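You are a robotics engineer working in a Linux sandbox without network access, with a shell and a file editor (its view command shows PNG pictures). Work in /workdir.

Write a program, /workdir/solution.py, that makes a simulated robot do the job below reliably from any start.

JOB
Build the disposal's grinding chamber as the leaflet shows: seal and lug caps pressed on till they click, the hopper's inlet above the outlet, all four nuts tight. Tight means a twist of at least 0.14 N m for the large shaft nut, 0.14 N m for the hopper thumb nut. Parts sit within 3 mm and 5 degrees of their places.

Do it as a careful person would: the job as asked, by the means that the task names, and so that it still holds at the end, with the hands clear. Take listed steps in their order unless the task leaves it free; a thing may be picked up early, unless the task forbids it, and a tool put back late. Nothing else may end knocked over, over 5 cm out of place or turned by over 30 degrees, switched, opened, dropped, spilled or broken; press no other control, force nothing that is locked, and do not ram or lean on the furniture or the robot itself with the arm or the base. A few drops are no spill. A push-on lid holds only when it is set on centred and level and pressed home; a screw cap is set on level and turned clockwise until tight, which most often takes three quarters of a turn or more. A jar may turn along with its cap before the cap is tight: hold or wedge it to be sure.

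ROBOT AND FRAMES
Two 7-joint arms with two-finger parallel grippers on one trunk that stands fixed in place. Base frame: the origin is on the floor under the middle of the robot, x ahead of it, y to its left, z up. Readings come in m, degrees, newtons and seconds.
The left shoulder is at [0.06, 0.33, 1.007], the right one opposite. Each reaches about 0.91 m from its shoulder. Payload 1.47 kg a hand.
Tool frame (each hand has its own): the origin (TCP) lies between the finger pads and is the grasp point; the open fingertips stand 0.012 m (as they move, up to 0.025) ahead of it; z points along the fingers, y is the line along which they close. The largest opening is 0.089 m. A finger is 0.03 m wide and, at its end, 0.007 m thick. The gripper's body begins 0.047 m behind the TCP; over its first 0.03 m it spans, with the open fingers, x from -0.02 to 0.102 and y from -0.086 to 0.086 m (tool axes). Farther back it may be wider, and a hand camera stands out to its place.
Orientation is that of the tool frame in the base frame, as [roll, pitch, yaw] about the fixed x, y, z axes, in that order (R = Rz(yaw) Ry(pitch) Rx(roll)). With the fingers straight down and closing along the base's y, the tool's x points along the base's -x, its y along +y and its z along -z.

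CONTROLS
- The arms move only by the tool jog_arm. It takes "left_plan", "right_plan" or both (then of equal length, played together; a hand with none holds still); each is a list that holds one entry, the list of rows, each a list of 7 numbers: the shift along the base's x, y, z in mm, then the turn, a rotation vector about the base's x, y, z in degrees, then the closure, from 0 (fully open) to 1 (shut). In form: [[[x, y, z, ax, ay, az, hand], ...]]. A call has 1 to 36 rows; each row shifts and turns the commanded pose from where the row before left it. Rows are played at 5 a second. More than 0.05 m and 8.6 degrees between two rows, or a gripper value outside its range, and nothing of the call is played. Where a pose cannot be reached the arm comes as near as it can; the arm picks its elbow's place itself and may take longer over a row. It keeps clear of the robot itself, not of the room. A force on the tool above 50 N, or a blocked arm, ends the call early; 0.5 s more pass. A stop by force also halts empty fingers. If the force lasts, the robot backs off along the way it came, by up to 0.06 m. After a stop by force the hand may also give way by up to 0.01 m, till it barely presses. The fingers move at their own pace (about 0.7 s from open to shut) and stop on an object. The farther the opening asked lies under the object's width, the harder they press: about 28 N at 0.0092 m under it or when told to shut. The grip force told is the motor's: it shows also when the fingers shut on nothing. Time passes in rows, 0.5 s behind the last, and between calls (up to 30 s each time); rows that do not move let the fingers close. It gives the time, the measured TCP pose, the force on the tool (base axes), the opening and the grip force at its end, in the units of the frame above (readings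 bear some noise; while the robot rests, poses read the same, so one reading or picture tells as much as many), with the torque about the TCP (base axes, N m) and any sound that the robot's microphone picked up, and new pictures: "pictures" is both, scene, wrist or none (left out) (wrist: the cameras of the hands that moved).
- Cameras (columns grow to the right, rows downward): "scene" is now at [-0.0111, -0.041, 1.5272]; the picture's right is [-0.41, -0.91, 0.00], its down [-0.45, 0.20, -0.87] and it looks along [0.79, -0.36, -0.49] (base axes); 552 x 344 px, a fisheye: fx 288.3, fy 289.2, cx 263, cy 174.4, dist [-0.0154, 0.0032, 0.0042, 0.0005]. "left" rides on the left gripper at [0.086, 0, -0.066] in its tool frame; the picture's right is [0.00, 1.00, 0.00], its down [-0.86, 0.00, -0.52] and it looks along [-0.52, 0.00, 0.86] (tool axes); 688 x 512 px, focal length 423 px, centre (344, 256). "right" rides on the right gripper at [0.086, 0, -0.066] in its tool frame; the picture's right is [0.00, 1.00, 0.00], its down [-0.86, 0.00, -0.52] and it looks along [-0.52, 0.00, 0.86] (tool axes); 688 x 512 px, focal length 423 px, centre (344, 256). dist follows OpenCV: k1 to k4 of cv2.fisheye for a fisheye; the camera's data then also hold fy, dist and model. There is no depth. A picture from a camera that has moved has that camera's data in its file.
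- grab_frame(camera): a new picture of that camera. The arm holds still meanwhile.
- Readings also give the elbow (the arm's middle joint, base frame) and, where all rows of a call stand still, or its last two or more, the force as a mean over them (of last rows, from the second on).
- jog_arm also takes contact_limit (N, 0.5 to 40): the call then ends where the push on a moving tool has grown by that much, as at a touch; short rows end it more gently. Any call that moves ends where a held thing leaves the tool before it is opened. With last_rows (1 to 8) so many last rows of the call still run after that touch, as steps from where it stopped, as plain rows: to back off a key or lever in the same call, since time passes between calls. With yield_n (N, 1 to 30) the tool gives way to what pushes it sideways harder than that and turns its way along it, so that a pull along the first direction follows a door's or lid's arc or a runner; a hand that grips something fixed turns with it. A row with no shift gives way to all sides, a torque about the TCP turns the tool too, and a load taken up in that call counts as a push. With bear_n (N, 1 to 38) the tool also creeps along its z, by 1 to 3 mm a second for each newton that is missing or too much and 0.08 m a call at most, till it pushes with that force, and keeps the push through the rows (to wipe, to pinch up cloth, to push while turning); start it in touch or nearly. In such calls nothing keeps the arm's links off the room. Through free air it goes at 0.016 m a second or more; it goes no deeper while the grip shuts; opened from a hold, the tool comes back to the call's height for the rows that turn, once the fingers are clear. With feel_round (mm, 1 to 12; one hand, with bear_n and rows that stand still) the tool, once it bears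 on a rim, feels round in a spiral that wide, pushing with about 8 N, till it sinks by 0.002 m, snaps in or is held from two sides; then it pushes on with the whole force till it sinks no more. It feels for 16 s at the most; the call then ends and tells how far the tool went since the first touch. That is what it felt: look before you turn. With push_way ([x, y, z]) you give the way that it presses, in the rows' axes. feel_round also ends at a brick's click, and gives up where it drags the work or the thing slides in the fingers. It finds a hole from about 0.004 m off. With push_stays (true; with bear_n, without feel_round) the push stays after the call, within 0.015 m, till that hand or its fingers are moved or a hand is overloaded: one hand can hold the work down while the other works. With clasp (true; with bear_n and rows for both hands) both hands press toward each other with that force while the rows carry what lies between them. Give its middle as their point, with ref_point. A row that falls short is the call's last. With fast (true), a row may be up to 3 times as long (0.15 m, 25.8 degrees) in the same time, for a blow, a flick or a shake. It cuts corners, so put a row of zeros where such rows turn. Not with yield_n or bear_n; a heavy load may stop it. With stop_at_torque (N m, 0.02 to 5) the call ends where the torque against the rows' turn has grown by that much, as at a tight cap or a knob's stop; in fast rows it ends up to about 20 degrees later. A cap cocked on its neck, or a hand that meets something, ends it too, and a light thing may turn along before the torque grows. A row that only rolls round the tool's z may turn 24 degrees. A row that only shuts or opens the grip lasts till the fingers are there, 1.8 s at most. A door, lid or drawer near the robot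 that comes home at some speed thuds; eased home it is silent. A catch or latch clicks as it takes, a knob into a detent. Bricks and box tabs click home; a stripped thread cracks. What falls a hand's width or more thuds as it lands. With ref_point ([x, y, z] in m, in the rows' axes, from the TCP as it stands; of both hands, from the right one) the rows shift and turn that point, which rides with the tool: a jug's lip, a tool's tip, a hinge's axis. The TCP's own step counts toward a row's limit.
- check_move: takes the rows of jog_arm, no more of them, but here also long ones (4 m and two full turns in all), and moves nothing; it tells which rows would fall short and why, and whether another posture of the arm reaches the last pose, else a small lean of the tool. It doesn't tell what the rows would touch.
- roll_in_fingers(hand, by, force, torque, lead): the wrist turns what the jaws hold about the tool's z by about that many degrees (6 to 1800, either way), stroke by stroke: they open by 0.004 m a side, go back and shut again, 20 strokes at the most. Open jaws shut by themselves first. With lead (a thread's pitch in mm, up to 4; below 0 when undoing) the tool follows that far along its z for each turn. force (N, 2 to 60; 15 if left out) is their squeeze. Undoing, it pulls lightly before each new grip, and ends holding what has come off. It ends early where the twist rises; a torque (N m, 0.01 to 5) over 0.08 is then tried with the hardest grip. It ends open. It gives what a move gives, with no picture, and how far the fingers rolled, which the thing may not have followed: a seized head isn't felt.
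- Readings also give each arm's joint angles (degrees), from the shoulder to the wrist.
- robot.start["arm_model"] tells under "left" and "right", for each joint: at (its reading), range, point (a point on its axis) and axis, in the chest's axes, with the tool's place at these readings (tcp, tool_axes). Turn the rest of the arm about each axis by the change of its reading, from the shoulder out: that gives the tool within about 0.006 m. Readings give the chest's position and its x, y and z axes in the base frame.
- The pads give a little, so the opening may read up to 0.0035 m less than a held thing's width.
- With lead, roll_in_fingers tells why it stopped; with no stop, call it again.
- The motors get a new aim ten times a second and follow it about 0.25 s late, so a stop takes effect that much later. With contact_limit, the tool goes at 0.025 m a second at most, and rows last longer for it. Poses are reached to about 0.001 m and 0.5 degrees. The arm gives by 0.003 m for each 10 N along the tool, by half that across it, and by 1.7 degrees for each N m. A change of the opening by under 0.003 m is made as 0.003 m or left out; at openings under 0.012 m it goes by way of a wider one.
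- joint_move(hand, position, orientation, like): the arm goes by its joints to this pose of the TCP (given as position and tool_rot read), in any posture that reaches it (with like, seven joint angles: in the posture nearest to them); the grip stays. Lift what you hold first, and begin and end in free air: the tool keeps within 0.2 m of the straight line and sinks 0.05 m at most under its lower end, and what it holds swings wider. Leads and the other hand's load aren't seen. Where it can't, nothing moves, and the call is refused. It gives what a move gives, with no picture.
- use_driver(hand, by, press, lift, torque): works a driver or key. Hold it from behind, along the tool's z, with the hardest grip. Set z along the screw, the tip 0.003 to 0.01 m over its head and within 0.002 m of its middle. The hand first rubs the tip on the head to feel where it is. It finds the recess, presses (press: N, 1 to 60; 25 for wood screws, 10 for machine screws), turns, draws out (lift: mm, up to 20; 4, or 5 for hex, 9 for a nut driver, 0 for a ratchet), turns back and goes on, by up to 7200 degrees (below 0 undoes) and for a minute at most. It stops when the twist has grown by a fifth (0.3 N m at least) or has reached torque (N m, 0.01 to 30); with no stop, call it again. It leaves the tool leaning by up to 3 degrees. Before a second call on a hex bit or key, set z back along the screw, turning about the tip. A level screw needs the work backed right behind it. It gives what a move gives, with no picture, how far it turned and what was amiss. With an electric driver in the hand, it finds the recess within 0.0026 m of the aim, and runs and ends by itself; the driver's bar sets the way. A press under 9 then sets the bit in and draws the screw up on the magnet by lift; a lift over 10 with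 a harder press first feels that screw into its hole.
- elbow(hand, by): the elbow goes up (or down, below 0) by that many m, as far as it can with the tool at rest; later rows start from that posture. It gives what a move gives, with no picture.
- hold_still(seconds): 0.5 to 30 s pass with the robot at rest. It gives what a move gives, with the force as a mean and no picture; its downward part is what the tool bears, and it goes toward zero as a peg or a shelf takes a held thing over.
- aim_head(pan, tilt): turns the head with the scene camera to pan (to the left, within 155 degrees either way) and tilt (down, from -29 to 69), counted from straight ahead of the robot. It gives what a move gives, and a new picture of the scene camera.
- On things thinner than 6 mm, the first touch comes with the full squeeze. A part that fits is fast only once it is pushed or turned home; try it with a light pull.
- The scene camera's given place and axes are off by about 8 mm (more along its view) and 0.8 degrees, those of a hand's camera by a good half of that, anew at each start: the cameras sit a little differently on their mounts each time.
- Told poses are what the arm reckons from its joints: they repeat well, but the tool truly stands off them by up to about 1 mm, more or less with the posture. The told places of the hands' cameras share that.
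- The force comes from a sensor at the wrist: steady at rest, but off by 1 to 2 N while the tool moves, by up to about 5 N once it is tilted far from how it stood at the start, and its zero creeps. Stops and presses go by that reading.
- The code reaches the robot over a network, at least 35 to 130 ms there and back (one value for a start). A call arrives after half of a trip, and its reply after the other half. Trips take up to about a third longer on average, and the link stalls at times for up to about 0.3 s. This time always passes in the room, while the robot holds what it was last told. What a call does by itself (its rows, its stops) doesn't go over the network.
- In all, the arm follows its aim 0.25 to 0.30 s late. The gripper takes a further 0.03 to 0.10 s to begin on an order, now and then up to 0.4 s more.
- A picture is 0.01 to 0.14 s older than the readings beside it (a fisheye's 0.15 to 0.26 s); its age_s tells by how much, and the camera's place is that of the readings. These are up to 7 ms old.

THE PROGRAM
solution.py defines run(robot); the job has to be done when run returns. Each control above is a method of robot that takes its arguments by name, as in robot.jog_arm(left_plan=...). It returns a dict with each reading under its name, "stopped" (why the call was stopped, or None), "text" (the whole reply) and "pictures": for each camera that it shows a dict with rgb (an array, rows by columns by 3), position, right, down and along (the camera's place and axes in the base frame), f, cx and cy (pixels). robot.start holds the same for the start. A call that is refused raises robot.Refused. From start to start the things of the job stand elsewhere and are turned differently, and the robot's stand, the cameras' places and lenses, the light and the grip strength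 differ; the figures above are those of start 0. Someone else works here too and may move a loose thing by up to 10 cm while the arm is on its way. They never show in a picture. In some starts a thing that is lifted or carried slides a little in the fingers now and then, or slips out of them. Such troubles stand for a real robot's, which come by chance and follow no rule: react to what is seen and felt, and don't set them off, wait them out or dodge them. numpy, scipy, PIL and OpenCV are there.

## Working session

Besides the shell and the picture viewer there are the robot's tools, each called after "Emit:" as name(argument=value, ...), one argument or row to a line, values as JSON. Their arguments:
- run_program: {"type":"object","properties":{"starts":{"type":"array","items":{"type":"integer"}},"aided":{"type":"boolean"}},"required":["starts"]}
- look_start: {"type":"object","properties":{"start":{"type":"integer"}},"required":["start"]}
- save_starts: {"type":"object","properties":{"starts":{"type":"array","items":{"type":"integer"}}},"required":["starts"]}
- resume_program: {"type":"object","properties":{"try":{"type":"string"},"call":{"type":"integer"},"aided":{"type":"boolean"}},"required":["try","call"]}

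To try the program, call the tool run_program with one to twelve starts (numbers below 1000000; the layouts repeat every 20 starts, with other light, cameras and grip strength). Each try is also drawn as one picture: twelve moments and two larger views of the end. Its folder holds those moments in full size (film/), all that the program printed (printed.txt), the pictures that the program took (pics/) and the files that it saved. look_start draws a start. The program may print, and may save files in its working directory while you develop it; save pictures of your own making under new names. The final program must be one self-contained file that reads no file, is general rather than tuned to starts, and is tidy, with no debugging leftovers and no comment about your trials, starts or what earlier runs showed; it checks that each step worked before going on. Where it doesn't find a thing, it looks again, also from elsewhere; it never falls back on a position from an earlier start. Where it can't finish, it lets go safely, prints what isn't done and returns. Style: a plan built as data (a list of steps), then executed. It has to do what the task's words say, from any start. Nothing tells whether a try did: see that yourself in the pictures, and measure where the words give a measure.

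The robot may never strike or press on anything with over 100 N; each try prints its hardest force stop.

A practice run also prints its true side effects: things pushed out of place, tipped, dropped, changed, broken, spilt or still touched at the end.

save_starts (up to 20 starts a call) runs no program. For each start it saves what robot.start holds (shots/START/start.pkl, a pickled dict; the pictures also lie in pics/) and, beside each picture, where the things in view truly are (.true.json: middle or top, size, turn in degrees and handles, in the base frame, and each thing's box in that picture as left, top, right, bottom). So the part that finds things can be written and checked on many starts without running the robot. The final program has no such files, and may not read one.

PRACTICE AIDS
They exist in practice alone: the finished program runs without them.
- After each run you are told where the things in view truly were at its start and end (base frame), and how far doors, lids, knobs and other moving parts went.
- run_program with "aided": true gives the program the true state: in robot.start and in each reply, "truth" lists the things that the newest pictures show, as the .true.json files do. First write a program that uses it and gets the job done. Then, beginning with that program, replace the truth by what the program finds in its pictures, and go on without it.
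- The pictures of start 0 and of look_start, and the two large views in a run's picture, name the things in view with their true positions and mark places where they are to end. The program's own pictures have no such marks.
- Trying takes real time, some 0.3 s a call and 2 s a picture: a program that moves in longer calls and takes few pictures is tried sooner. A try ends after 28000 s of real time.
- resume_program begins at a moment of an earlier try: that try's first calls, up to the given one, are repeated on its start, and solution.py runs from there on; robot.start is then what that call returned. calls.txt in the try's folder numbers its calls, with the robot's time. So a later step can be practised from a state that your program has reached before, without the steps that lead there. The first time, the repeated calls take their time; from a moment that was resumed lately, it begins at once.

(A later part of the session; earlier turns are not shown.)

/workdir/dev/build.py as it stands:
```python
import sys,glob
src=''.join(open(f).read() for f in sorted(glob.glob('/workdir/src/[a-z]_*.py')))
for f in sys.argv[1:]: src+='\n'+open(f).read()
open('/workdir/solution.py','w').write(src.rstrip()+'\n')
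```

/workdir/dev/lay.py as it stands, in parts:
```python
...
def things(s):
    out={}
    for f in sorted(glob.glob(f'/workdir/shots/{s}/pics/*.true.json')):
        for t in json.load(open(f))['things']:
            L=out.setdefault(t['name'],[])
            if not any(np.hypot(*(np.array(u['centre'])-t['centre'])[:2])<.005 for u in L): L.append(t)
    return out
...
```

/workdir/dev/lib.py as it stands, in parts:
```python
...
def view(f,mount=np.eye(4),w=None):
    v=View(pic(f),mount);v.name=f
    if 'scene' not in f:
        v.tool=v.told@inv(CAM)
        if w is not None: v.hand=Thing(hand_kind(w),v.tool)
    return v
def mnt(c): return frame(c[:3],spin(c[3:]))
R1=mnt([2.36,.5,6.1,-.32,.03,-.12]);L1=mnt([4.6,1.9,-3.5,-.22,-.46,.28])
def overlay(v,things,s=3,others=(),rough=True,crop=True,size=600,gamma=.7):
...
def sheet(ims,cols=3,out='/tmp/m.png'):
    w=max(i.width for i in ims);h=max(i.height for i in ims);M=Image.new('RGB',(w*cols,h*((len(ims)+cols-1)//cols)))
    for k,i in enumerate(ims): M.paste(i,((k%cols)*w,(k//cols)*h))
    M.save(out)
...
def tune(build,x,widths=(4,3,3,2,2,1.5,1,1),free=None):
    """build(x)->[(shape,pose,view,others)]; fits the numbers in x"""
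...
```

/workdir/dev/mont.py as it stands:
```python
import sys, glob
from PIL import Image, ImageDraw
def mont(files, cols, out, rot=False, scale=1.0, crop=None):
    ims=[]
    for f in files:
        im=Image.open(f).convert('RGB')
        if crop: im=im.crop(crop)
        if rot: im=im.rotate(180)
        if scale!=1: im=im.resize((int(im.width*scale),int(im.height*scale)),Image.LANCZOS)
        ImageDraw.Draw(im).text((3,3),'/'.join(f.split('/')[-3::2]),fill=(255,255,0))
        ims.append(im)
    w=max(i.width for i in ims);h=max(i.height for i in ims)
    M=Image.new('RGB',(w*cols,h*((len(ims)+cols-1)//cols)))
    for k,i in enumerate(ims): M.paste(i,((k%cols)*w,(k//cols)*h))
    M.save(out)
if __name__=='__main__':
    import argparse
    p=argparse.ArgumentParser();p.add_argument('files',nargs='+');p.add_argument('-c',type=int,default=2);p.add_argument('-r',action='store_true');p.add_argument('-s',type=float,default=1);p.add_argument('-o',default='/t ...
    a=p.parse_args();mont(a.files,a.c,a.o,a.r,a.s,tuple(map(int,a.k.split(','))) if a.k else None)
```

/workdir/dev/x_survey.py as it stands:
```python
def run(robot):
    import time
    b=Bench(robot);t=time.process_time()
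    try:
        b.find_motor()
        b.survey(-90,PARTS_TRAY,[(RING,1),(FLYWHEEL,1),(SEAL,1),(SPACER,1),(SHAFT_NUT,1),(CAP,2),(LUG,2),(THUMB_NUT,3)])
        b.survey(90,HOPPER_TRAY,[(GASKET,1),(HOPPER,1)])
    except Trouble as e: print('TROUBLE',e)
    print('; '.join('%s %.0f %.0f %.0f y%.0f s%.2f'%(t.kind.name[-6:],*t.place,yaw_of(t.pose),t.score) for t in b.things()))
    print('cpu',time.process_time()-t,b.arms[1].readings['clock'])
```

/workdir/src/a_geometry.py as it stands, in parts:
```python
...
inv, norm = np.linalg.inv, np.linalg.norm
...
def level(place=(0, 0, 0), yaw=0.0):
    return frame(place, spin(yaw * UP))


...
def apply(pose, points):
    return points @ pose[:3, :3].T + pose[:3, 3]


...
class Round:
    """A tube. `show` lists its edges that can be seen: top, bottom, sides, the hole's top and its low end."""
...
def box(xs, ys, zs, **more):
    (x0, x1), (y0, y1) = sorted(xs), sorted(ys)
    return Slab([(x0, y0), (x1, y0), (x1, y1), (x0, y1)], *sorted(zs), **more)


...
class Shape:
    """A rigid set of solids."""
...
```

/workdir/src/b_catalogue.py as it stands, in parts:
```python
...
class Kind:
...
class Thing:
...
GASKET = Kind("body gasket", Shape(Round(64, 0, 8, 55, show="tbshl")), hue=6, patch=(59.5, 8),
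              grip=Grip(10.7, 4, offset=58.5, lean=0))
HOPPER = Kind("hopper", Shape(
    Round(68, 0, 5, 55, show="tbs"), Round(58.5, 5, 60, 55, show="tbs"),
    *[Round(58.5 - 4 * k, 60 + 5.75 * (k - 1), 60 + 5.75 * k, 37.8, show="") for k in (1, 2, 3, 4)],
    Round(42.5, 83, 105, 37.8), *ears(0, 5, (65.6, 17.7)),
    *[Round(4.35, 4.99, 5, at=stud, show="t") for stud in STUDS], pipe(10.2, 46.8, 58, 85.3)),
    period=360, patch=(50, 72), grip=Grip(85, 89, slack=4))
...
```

Emit:
run_program(
  starts=[0,6,8,13],
  aided=true,
)

```text
start 0: the program crashed; ended at 0 s after 0 calls; force stops 0; side effects: none; picture: runs/015_start0/film.png
truly, at the start (base frame, m): compact disposal motor middle [0.667, -0.132, 0.825], turned -97.0 degrees; shaft spacer middle [0.564, -0.398, 0.749], turned -83.0 degrees; flywheel middle [0.791, -0.464, 0.754], turned -83.0 degrees; swivel lug middle [0.615, -0.339, 0.748], turned -83.0 degrees; swivel lug middle [0.622, -0.395, 0.748], turned -83.0 degrees; grind ring middle [0.773, -0.343, 0.762], turned -83.0 degrees; body gasket middle [0.591, 0.199, 0.756], turned -90.0 degrees; hopper middle [0.744, 0.146, 0.796], turned -90.0 degrees; shaft seal middle [0.557, -0.343, 0.748], turned -83.0 degrees; large shaft nut middle [0.57, -0.454, 0.75], turned -83.0 degrees; lug cap middle [0.628, -0.447, 0.749], turned -83.0 degrees; lug cap middle [0.635, -0.503, 0.749], turned -83.0 degrees; hopper thumb nut middle [0.577, -0.509, 0.75], turned -83.0 degrees; hopper thumb nut middle [0.679, -0.385, 0.75], turned -83.0 degrees; hopper thumb nut middle [0.686, -0.44, 0.75], turned -83.0 degrees; flywheel tray middle [0.684, -0.412, 0.745], turned -83.0 degrees
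truly, at the end (base frame, m): compact disposal motor middle [0.667, -0.132, 0.825], turned -97.0 degrees; shaft spacer middle [0.564, -0.398, 0.749], turned -83.0 degrees; flywheel middle [0.791, -0.464, 0.754], turned -83.0 degrees; swivel lug middle [0.615, -0.339, 0.748], turned -83.0 degrees; swivel lug middle [0.622, -0.395, 0.748], turned -83.0 degrees; grind ring middle [0.773, -0.343, 0.762], turned -83.0 degrees; body gasket middle [0.591, 0.199, 0.756], turned -90.0 degrees; hopper middle [0.744, 0.146, 0.796], turned -90.0 degrees; shaft seal middle [0.557, -0.343, 0.748], turned -83.0 degrees; large shaft nut middle [0.57, -0.454, 0.75], turned -83.0 degrees; lug cap middle [0.628, -0.447, 0.749], turned -83.0 degrees; lug cap middle [0.635, -0.503, 0.749], turned -83.0 degrees; hopper thumb nut middle [0.577, -0.509, 0.75], turned -83.0 degrees; hopper thumb nut middle [0.679, -0.385, 0.75], turned -83.0 degrees; hopper thumb nut middle [0.686, -0.44, 0.75], turned -83.0 degrees; flywheel tray middle [0.684, -0.412, 0.745], turned -83.0 degrees
Traceback (most recent call last):
  File "solution.py", line 806, in run
    b.find_motor()
    ~~~~~~~~~~~~^^
  File "solution.py", line 758, in find_motor
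    for point in self.glimpse_motor():
                 ~~~~~~~~~~~~~~~~~~^^
  File "solution.py", line 734, in glimpse_motor
    pixels = view.project(grid)
  File "solution.py", line 342, in project
    if self.fisheye:
       ^^^^^^^^^^^^
ValueError: The truth value of an array with more than one element is ambiguous. Use a.any() or a.all()

start 6: the program crashed; ended at 0 s after 0 calls; force stops 0; side effects: none; picture: runs/015_start6/film.png
truly, at the start (base frame, m): compact disposal motor middle [0.519, -0.472, 0.825], turned -54.0 degrees; shaft spacer middle [0.277, -0.572, 0.749], turned -134.0 degrees; flywheel middle [0.371, -0.79, 0.754], turned -134.0 degrees; swivel lug middle [0.355, -0.575, 0.748], turned -134.0 degrees; swivel lug middle [0.317, -0.615, 0.748], turned -134.0 degrees; grind ring middle [0.452, -0.699, 0.762], turned -134.0 degrees; body gasket middle [0.713, -0.236, 0.756], turned -127.0 degrees; hopper middle [0.804, -0.37, 0.796], turned -127.0 degrees; shaft seal middle [0.316, -0.532, 0.748], turned -134.0 degrees; large shaft nut middle [0.238, -0.613, 0.75], turned -134.0 degrees; lug cap middle [0.28, -0.653, 0.749], turned -134.0 degrees; lug cap middle [0.242, -0.693, 0.749], turned -134.0 degrees; hopper thumb nut middle [0.2, -0.653, 0.75], turned -134.0 degrees; hopper thumb nut middle [0.361, -0.653, 0.75], turned -134.0 degrees; hopper thumb nut middle [0.322, -0.693, 0.75], turned -134.0 degrees; flywheel tray middle [0.343, -0.674, 0.745], turned -134.0 degrees
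truly, at the end (base frame, m): compact disposal motor middle [0.519, -0.472, 0.825], turned -54.0 degrees; shaft spacer middle [0.277, -0.572, 0.749], turned -134.0 degrees; flywheel middle [0.371, -0.79, 0.754], turned -134.0 degrees; swivel lug middle [0.355, -0.575, 0.748], turned -134.0 degrees; swivel lug middle [0.317, -0.615, 0.748], turned -134.0 degrees; grind ring middle [0.452, -0.699, 0.762], turned -134.0 degrees; body gasket middle [0.713, -0.236, 0.756], turned -127.0 degrees; hopper middle [0.804, -0.37, 0.796], turned -127.0 degrees; shaft seal middle [0.316, -0.532, 0.748], turned -134.0 degrees; large shaft nut middle [0.238, -0.613, 0.75], turned -134.0 degrees; lug cap middle [0.28, -0.653, 0.749], turned -134.0 degrees; lug cap middle [0.242, -0.693, 0.749], turned -134.0 degrees; hopper thumb nut middle [0.2, -0.653, 0.75], turned -134.0 degrees; hopper thumb nut middle [0.361, -0.653, 0.75], turned -134.0 degrees; hopper thumb nut middle [0.322, -0.693, 0.75], turned -134.0 degrees; flywheel tray middle [0.343, -0.674, 0.745], turned -134.0 degrees
Traceback (most recent call last):
  File "solution.py", line 806, in run
    b.find_motor()
    ~~~~~~~~~~~~^^
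  File "solution.py", line 758, in find_motor
    for point in self.glimpse_motor():
                 ~~~~~~~~~~~~~~~~~~^^
  File "solution.py", line 734, in glimpse_motor
    pixels = view.project(grid)
  File "solution.py", line 342, in project
    if self.fisheye:
       ^^^^^^^^^^^^
ValueError: The truth value of an array with more than one element is ambiguous. Use a.any() or a.all()

start 8: the program crashed; ended at 0 s after 0 calls; force stops 0; side effects: none; picture: runs/015_start8/film.png
truly, at the start (base frame, m): compact disposal motor middle [0.454, -0.006, 0.825], turned -92.0 degrees; shaft spacer middle [0.313, -0.3, 0.749], turned -89.0 degrees; flywheel middle [0.54, -0.395, 0.754], turned 90.0 degrees; swivel lug middle [0.37, -0.246, 0.748], turned -89.0 degrees; swivel lug middle [0.371, -0.302, 0.748], turned -89.0 degrees; grind ring middle [0.526, -0.265, 0.762], turned -89.0 degrees; body gasket middle [0.359, 0.31, 0.756], turned -97.0 degrees; hopper middle [0.505, 0.24, 0.796], turned -97.0 degrees; shaft seal middle [0.312, -0.244, 0.748], turned -89.0 degrees; large shaft nut middle [0.314, -0.356, 0.75], turned -89.0 degrees; lug cap middle [0.372, -0.354, 0.749], turned -89.0 degrees; lug cap middle [0.373, -0.41, 0.749], turned -89.0 degrees; hopper thumb nut middle [0.315, -0.412, 0.75], turned -89.0 degrees; hopper thumb nut middle [0.429, -0.297, 0.75], turned -89.0 degrees; hopper thumb nut middle [0.43, -0.353, 0.75], turned -89.0 degrees; flywheel tray middle [0.432, -0.325, 0.745], turned -89.0 degrees
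truly, at the end (base frame, m): compact disposal motor middle [0.454, -0.006, 0.825], turned -92.0 degrees; shaft spacer middle [0.313, -0.3, 0.749], turned -89.0 degrees; flywheel middle [0.54, -0.395, 0.754], turned 90.0 degrees; swivel lug middle [0.37, -0.246, 0.748], turned -89.0 degrees; swivel lug middle [0.371, -0.302, 0.748], turned -89.0 degrees; grind ring middle [0.526, -0.265, 0.762], turned -89.0 degrees; body gasket middle [0.359, 0.31, 0.756], turned -97.0 degrees; hopper middle [0.505, 0.24, 0.796], turned -97.0 degrees; shaft seal middle [0.312, -0.244, 0.748], turned -89.0 degrees; large shaft nut middle [0.314, -0.356, 0.75], turned -89.0 degrees; lug cap middle [0.372, -0.354, 0.749], turned -89.0 degrees; lug cap middle [0.373, -0.41, 0.749], turned -89.0 degrees; hopper thumb nut middle [0.315, -0.412, 0.75], turned -89.0 degrees; hopper thumb nut middle [0.429, -0.297, 0.75], turned -89.0 degrees; hopper thumb nut middle [0.43, -0.353, 0.75], turned -89.0 degrees; flywheel tray middle [0.432, -0.325, 0.745], turned -89.0 degrees
Traceback (most recent call last):
  File "solution.py", line 806, in run
    b.find_motor()
    ~~~~~~~~~~~~^^
  File "solution.py", line 758, in find_motor
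    for point in self.glimpse_motor():
                 ~~~~~~~~~~~~~~~~~~^^
  File "solution.py", line 734, in glimpse_motor
    pixels = view.project(grid)
  File "solution.py", line 342, in project
    if self.fisheye:
       ^^^^^^^^^^^^
ValueError: The truth value of an array with more than one element is ambiguous. Use a.any() or a.all()

start 13: the program crashed; ended at 0 s after 0 calls; force stops 0; side effects: none; picture: runs/015_start13/film.png
truly, at the start (base frame, m): compact disposal motor middle [0.7, -0.02, 0.825], turned 17.0 degrees; shaft spacer middle [0.602, -0.267, 0.749], turned -88.0 degrees; flywheel middle [0.822, -0.353, 0.754], turned -88.0 degrees; swivel lug middle [0.658, -0.213, 0.748], turned -88.0 degrees; swivel lug middle [0.66, -0.269, 0.748], turned -88.0 degrees; grind ring middle [0.815, -0.231, 0.762], turned -88.0 degrees; body gasket middle [0.651, 0.294, 0.756], turned -86.0 degrees; hopper middle [0.806, 0.251, 0.796], turned -86.0 degrees; shaft seal middle [0.6, -0.211, 0.748], turned -88.0 degrees; large shaft nut middle [0.603, -0.323, 0.75], turned -88.0 degrees; lug cap middle [0.661, -0.322, 0.749], turned -88.0 degrees; lug cap middle [0.663, -0.378, 0.749], turned -88.0 degrees; hopper thumb nut middle [0.605, -0.379, 0.75], turned -88.0 degrees; hopper thumb nut middle [0.718, -0.264, 0.75], turned -88.0 degrees; hopper thumb nut middle [0.719, -0.32, 0.75], turned -88.0 degrees; hopper tray middle [0.743, 0.265, 0.746], turned -86.0 degrees
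truly, at the end (base frame, m): compact disposal motor middle [0.7, -0.02, 0.825], turned 17.0 degrees; shaft spacer middle [0.602, -0.267, 0.749], turned -88.0 degrees; flywheel middle [0.822, -0.353, 0.754], turned -88.0 degrees; swivel lug middle [0.658, -0.213, 0.748], turned -88.0 degrees; swivel lug middle [0.66, -0.269, 0.748], turned -88.0 degrees; grind ring middle [0.815, -0.231, 0.762], turned -88.0 degrees; body gasket middle [0.651, 0.294, 0.756], turned -86.0 degrees; hopper middle [0.806, 0.251, 0.796], turned -86.0 degrees; shaft seal middle [0.6, -0.211, 0.748], turned -88.0 degrees; large shaft nut middle [0.603, -0.323, 0.75], turned -88.0 degrees; lug cap middle [0.661, -0.322, 0.749], turned -88.0 degrees; lug cap middle [0.663, -0.378, 0.749], turned -88.0 degrees; hopper thumb nut middle [0.605, -0.379, 0.75], turned -88.0 degrees; hopper thumb nut middle [0.718, -0.264, 0.75], turned -88.0 degrees; hopper thumb nut middle [0.719, -0.32, 0.75], turned -88.0 degrees; hopper tray middle [0.743, 0.265, 0.746], turned -86.0 degrees
Traceback (most recent call last):
  File "solution.py", line 806, in run
    b.find_motor()
    ~~~~~~~~~~~~^^
  File "solution.py", line 758, in find_motor
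    for point in self.glimpse_motor():
                 ~~~~~~~~~~~~~~~~~~^^
  File "solution.py", line 734, in glimpse_motor
    pixels = view.project(grid)
  File "solution.py", line 342, in project
    if self.fisheye:
       ^^^^^^^^^^^^
ValueError: The truth value of an array with more than one element is ambiguous. Use a.any() or a.all()
```

```bash
cd /workdir && sed -i 's/if self.fisheye:/if self.fisheye is not None:/' src/c_vision.py && python3 dev/build.py dev/x_survey.py
```

```text
(no output)
```

Emit:
run_program(
  starts=[6,13],
  aided=true,
)

```text
start 6: the program ran to its end; ended at 51 s after 34 calls; force stops 0; side effects: none; picture: runs/016_start6/film.png
truly, at the start (base frame, m): compact disposal motor middle [0.519, -0.472, 0.825], turned -54.0 degrees; shaft spacer middle [0.277, -0.572, 0.749], turned -134.0 degrees; flywheel middle [0.371, -0.79, 0.754], turned -134.0 degrees; swivel lug middle [0.355, -0.575, 0.748], turned -134.0 degrees; swivel lug middle [0.317, -0.615, 0.748], turned -134.0 degrees; grind ring middle [0.452, -0.699, 0.762], turned -134.0 degrees; body gasket middle [0.713, -0.236, 0.756], turned -127.0 degrees; hopper middle [0.804, -0.37, 0.796], turned -127.0 degrees; shaft seal middle [0.316, -0.532, 0.748], turned -134.0 degrees; large shaft nut middle [0.238, -0.613, 0.75], turned -134.0 degrees; lug cap middle [0.28, -0.653, 0.749], turned -134.0 degrees; lug cap middle [0.242, -0.693, 0.749], turned -134.0 degrees; hopper thumb nut middle [0.2, -0.653, 0.75], turned -134.0 degrees; hopper thumb nut middle [0.361, -0.653, 0.75], turned -134.0 degrees; hopper thumb nut middle [0.322, -0.693, 0.75], turned -134.0 degrees; flywheel tray middle [0.343, -0.674, 0.745], turned -134.0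 degrees
truly, at the end (base frame, m): compact disposal motor middle [0.519, -0.472, 0.825], turned -54.0 degrees; grind ring middle [0.452, -0.699, 0.762], turned -134.0 degrees; body gasket middle [0.713, -0.236, 0.756], turned -127.0 degrees; hopper middle [0.804, -0.37, 0.796], turned -127.0 degrees; hopper tray middle [0.764, -0.318, 0.746], turned -127.0 degrees
CAL right [ 4.55  1.32 -0.37] [0.   0.2  0.24] [ 517.69 -472.81  861.12] -54.05 0.85
motor 518 -473 861 y-54 s0.88; s tray 342 -676 740 y46 s0.62; r tray 765 -318 740 y53 s0.63; d ring 453 -699 744 y-0 s0.84; ywheel 371 -790 744 y46 s0.89; spacer 278 -572 744 y0 s0.98; ft nut 239 -612 744 y0 s0.90; ug cap 281 -653 744 y0 s0.97; ug cap 242 -693 744 y-0 s0.87; el lug 359 -572 744 y-135 s0.89; el lug 320 -613 744 y-135 s0.87; mb nut 200 -652 744 y-0 s0.89; mb nut 322 -693 744 y-0 s0.88; mb nut 362 -652 744 y-0 s0.77; gasket 714 -236 744 y-0 s0.67; hopper 797 -365 744 y113 s0.85
cpu 15.855329617000002 51.1

start 13: the program ran to its end; ended at 96 s after 64 calls; force stops 0; side effects: none; picture: runs/016_start13/film.png
truly, at the start (base frame, m): compact disposal motor middle [0.7, -0.02, 0.825], turned 17.0 degrees; shaft spacer middle [0.602, -0.267, 0.749], turned -88.0 degrees; flywheel middle [0.822, -0.353, 0.754], turned -88.0 degrees; swivel lug middle [0.658, -0.213, 0.748], turned -88.0 degrees; swivel lug middle [0.66, -0.269, 0.748], turned -88.0 degrees; grind ring middle [0.815, -0.231, 0.762], turned -88.0 degrees; body gasket middle [0.651, 0.294, 0.756], turned -86.0 degrees; hopper middle [0.806, 0.251, 0.796], turned -86.0 degrees; shaft seal middle [0.6, -0.211, 0.748], turned -88.0 degrees; large shaft nut middle [0.603, -0.323, 0.75], turned -88.0 degrees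; lug cap middle [0.661, -0.322, 0.749], turned -88.0 degrees; lug cap middle [0.663, -0.378, 0.749], turned -88.0 degrees; hopper thumb nut middle [0.605, -0.379, 0.75], turned -88.0 degrees; hopper thumb nut middle [0.718, -0.264, 0.75], turned -88.0 degrees; hopper thumb nut middle [0.719, -0.32, 0.75], turned -88.0 degrees; hopper tray middle [0.743, 0.265, 0.746], turned -86.0 degrees
truly, at the end (base frame, m): compact disposal motor middle [0.7, -0.02, 0.825], turned 17.0 degrees; flywheel middle [0.822, -0.353, 0.754], turned -88.0 degrees; grind ring middle [0.815, -0.231, 0.762], turned -88.0 degrees; body gasket middle [0.651, 0.294, 0.756], turned -86.0 degrees; hopper middle [0.806, 0.251, 0.796], turned -86.0 degrees; shaft seal middle [0.6, -0.211, 0.748], turned -88.0 degrees; hopper tray middle [0.743, 0.265, 0.746], turned -86.0 degrees
CAL right [ 1.94 -1.96  7.33] [-0.08  0.64  0.21] [700.07 -21.44 861.09] 16.98 0.73
CAL left [ -2.18 -10.02   8.55] [-1.74  0.1   0.48] [651.39 294.31 744.09] -0.0 0.68
motor 700 -21 861 y17 s0.49; s tray 723 -294 740 y92 s0.74; r tray 744 264 740 y93 s0.69; d ring 815 -231 744 y-0 s0.74; ywheel 822 -353 744 y91 s0.63; spacer 602 -267 744 y0 s0.89; ft nut 604 -323 744 y-0 s0.54; ug cap 663 -377 744 y-0 s0.89; ug cap 662 -321 744 y-0 s0.84; el lug 658 -210 744 y-91 s0.74; el lug 660 -265 744 y-92 s0.67; mb nut 720 -320 744 y0 s0.71; mb nut 718 -263 744 y-0 s0.69; mb nut 602 -213 744 y-0 s0.67; gasket 651 294 744 y-0 s0.63
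cpu 19.377995058 50.3
```

```bash
cd /workdir && ls runs/016_start{6,13}/pics/*.png | sed 's/.*start//' | tr '\n' ' '; a=($(ls runs/016_start6/pics/*right.png)); b=($(ls runs/016_start13/pics/*right.png)); c=($(ls runs/016_start13/pics/*left.png)); python3 dev/mont.py ${a[1]} ${a[9]} ${a[10]} ${b[1]} ${b[-1]} ${c[1]} -c 3 -s 0.9
```

```text
13/pics/000_left.png 13/pics/000_right.png 13/pics/000_scene.png 13/pics/005_right.png 13/pics/009_right.png 13/pics/012_right.png 13/pics/016_right.png 13/pics/020_right.png 13/pics/023_right.png 13/pics/027_right.png 13/pics/030_right.png 13/pics/034_right.png 13/pics/039_left.png 13/pics/043_left.png 13/pics/048_left.png 13/pics/054_left.png 13/pics/060_left.png 13/pics/066_left.png 13/pics/072_left.png 13/pics/078_left.png 6/pics/000_left.png 6/pics/000_right.png 6/pics/000_scene.png 6/pics/005_right.png 6/pics/009_right.png 6/pics/012_right.png 6/pics/016_right.png 6/pics/020_right.png 6/pics/023_right.png 6/pics/027_right.png 6/pics/030_right.png 6/pics/034_right.png 6/pics/038_right.png 6/pics/041_right.png 
```

View /tmp/m.png

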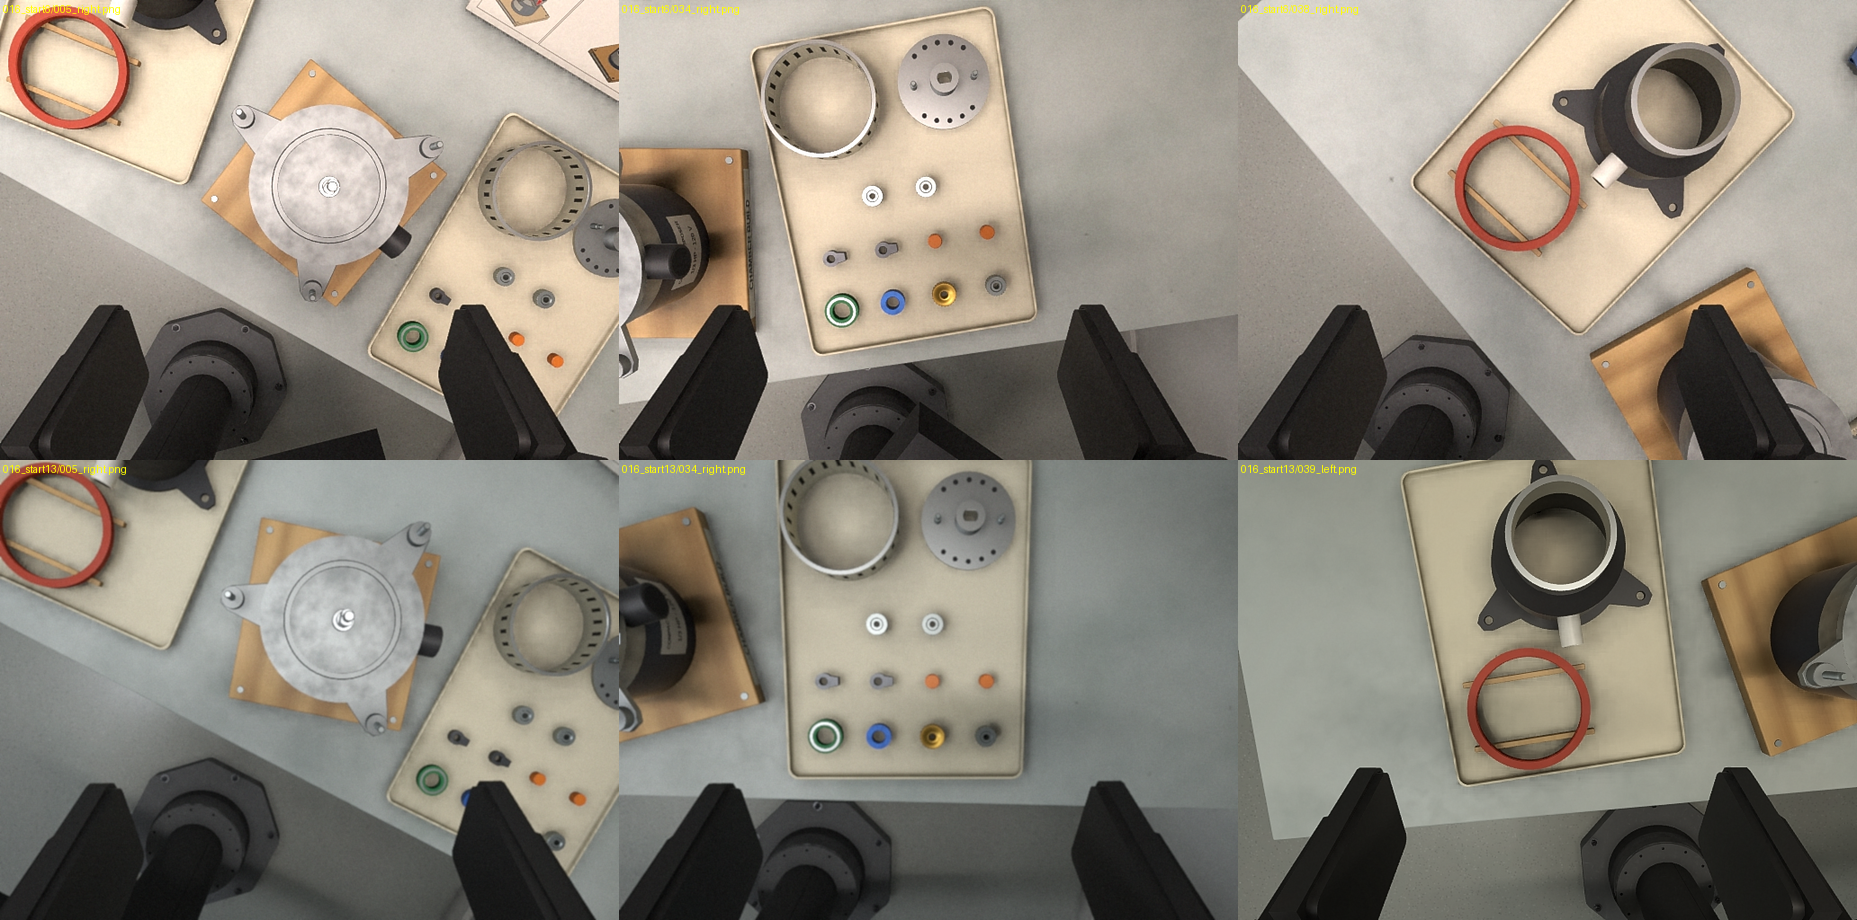

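```bash
cd /workdir/dev && cat > t4.py <<'E'
from lib import *
from lay import things
S={}
for s in range(20):
    for n,L in things(s).items():
        for t in L: S.setdefault(n,set()).add(tuple(t['size']))
print(S)
ims=[]
for f,b in (('016_start6/pics/034',(140,20,430,190)),('016_start13/pics/034',(165,0,455,170)),('016_start6/pics/034',(190,195,480,365)),('016_start13/pics/034',(165,160,455,330))):
    ims.append(Image.open(f'../runs/{f}_right.png').crop(b).resize((870,510),Image.LANCZOS))
sheet(ims,2)
E
python3 t4.py
```

```text
{'compact disposal motor': {(0.2, 0.203, 0.171)}, 'shaft spacer': {(0.026, 0.025, 0.01)}, 'flywheel': {(0.094, 0.094, 0.02)}, 'swivel lug': {(0.024, 0.017, 0.009)}, 'grind ring': {(0.108, 0.108, 0.036)}, 'body gasket': {(0.128, 0.128, 0.008)}, 'hopper': {(0.183, 0.188, 0.105)}, 'shaft seal': {(0.036, 0.034, 0.009)}, 'large shaft nut': {(0.026, 0.025, 0.012)}, 'lug cap': {(0.015, 0.015, 0.01)}, 'hopper thumb nut': {(0.022, 0.021, 0.012)}, 'flywheel tray': {(0.25, 0.33, 0.011)}, 'hopper tray': {(0.25, 0.33, 0.012)}, 'grinding chamber leaflet': {(0.42, 0.193, 0.265)}}
```

View /tmp/m.png

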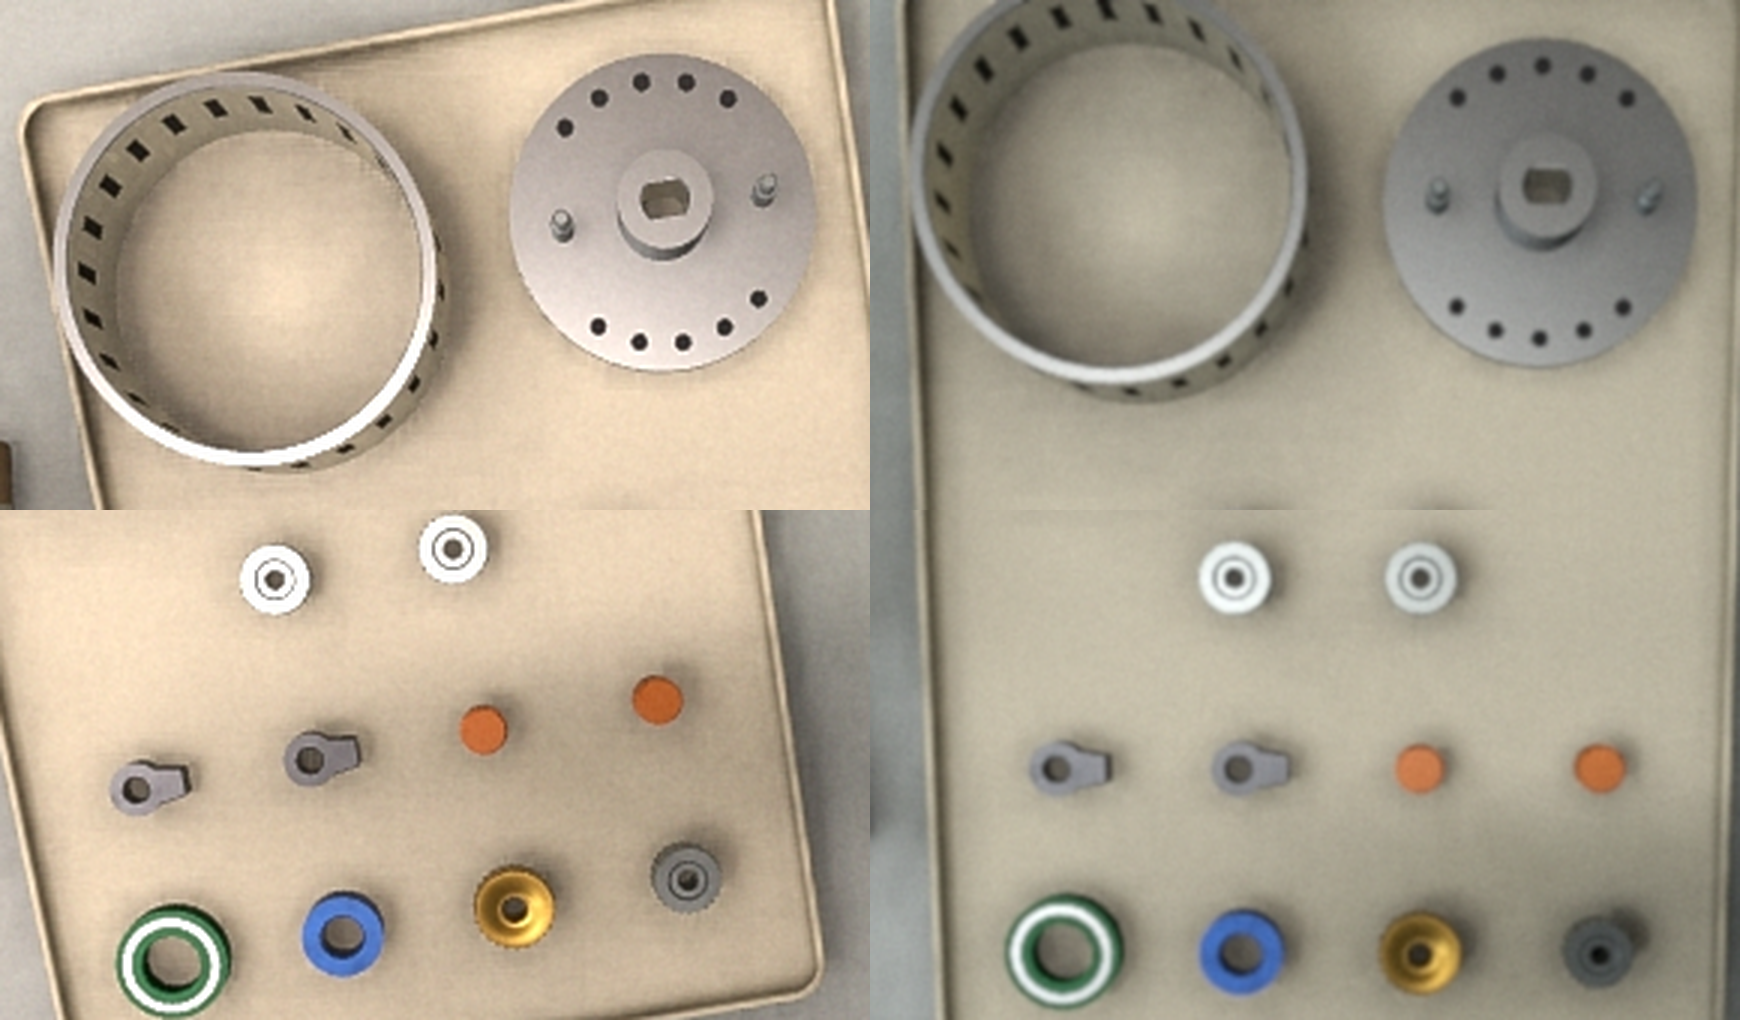

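```bash
cd /workdir/dev && cat > t5.py <<'E'
from lib import *
m6=mnt([4.55,1.32,-.37,0,.2,.24]);m13=mnt([1.94,-1.96,7.33,-.08,.64,.21])
A=[view(f'../runs/016_start6/pics/{k}_right.png',m6,89) for k in ('034','038','041')];B=view('../runs/016_start13/pics/034_right.png',m13,89)
L=[view(f,L1,89) for f in sorted(glob.glob('../runs/006_start1/pics/*left.png'))[1:14]]
R=[view(f,R1,89) for f in sorted(glob.glob('../runs/006_start1/pics/*right.png'))[1:]]
for v in (A[0],B,L[0],R[0],view('../shots/3/pics/000_right.png'),view('../shots/3/pics/000_left.png')):
    g=norm(v.image[:,1:]-v.image[:,:-1],axis=2)/3**.5;print(np.percentile(g[:330],[25,50,75,99.5]).round(4)*100)
def tr(x,st):
    a,b=x['a'],x['b'];S=[box((s*(a-x['w']),s*a),(12-b,b-12),(0,x['z']),show='t') for s in(-1,1)]+[box((12-a,a-12),(s*(b-x['w']),s*b),(0,x['z']),show='t') for s in(-1,1)]
    if st: S+=[box((x['sx']-x['sl'],x['sx']+x['sl']),(x['sy']+s*x['sd']-x['sw'],x['sy']+s*x['sd']+x['sw']),(4,12),show='t') for s in(-1,1)]
    return Shape(*S)
hop6=[Thing(HOPPER,level((797,-365,744),-127)),Thing(GASKET,level((713.5,-236,752)))]
def build(x): return [(tr(x,0),level((x['x0'],x['y0'],740),x['w0']),A[0],())]+[(tr(x,1),level((x['x1'],x['y1'],740),x['w1']),v,hop6) for v in A[1:]]+[(tr(x,0),level((x['x2'],x['y2'],740),x['w2']),B,())]
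T=level((764,-318,740),-127);print(apply(inv(T),np.array([713.5,-236,752])))
x=dict(a=124,b=164,w=3,z=11,x0=343,y0=-674,w0=-134,x1=764,y1=-318,w1=-127,x2=723,y2=-293,w2=-88,sx=-35,sy=-89,sl=64,sd=36,sw=3)
x=tune(build,x,(3,3,2,2,1.5,1,1),[k for k in x if k!='z'])
sheet([overlay(v,[Thing(Kind('t',s),T)],s=4,others=o,size=900) for s,T,v,o in [build(x)[i] for i in (2,3)]],2)
def seal(x): return Shape(Round(x['r'],0,9,x['h'],show='tbshl'),Round(x['a'],8.99,9,x['b'],show='th'))
tune(lambda x:[(seal(x),level((x['x'],x['y'],744)),v,()) for v in R[9:12]],dict(x=289,y=-225,r=18,h=9.3,a=15.3,b=12.3),(3,2,2,1.5,1,1))
def th(x): return Shape(Round(x['r'],0,12,x['h']),Round(x['a'],11.99,12,show='t'))
tune(lambda x:[(th(x),level((x['x'],x['y'],744)),v,()) for v in R[6:9]],dict(x=404,y=-282,r=11,h=3.35,a=6.3),(3,2,2,1.5,1,1))
E
python3 t5.py
```

```text
[ 0.31  0.54  1.05 30.17]
[ 0.27  0.5   1.08 22.26]
[ 0.31  0.56  1.1  28.23]
[ 0.24  0.43  0.84 30.28]
[ 0.18  0.31  0.6  16.49]
[ 0.29  0.5   0.86 12.63]
[-35.1  -89.68  12.  ]
{'a': 123.33, 'b': 162.2, 'w': 0.0, 'z': 11.0, 'x0': 342.82, 'y0': -674.97, 'w0': -134.07, 'x1': 764.14, 'y1': -318.89, 'w1': -126.98, 'x2': 720.97, 'y2': -292.94, 'w2': -88.41, 'sx': -35.76, 'sy': -90.17, 'sl': 65.18, 'sd': 34.77, 'sw': 2.78} 0.92
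{'x': 288.3, 'y': -225.56, 'r': 17.99, 'h': 9.82, 'a': 15.54, 'b': 12.89} 0.94
{'x': 404.17, 'y': -282.07, 'r': 10.38, 'h': 3.35, 'a': 6.54} 0.76
```

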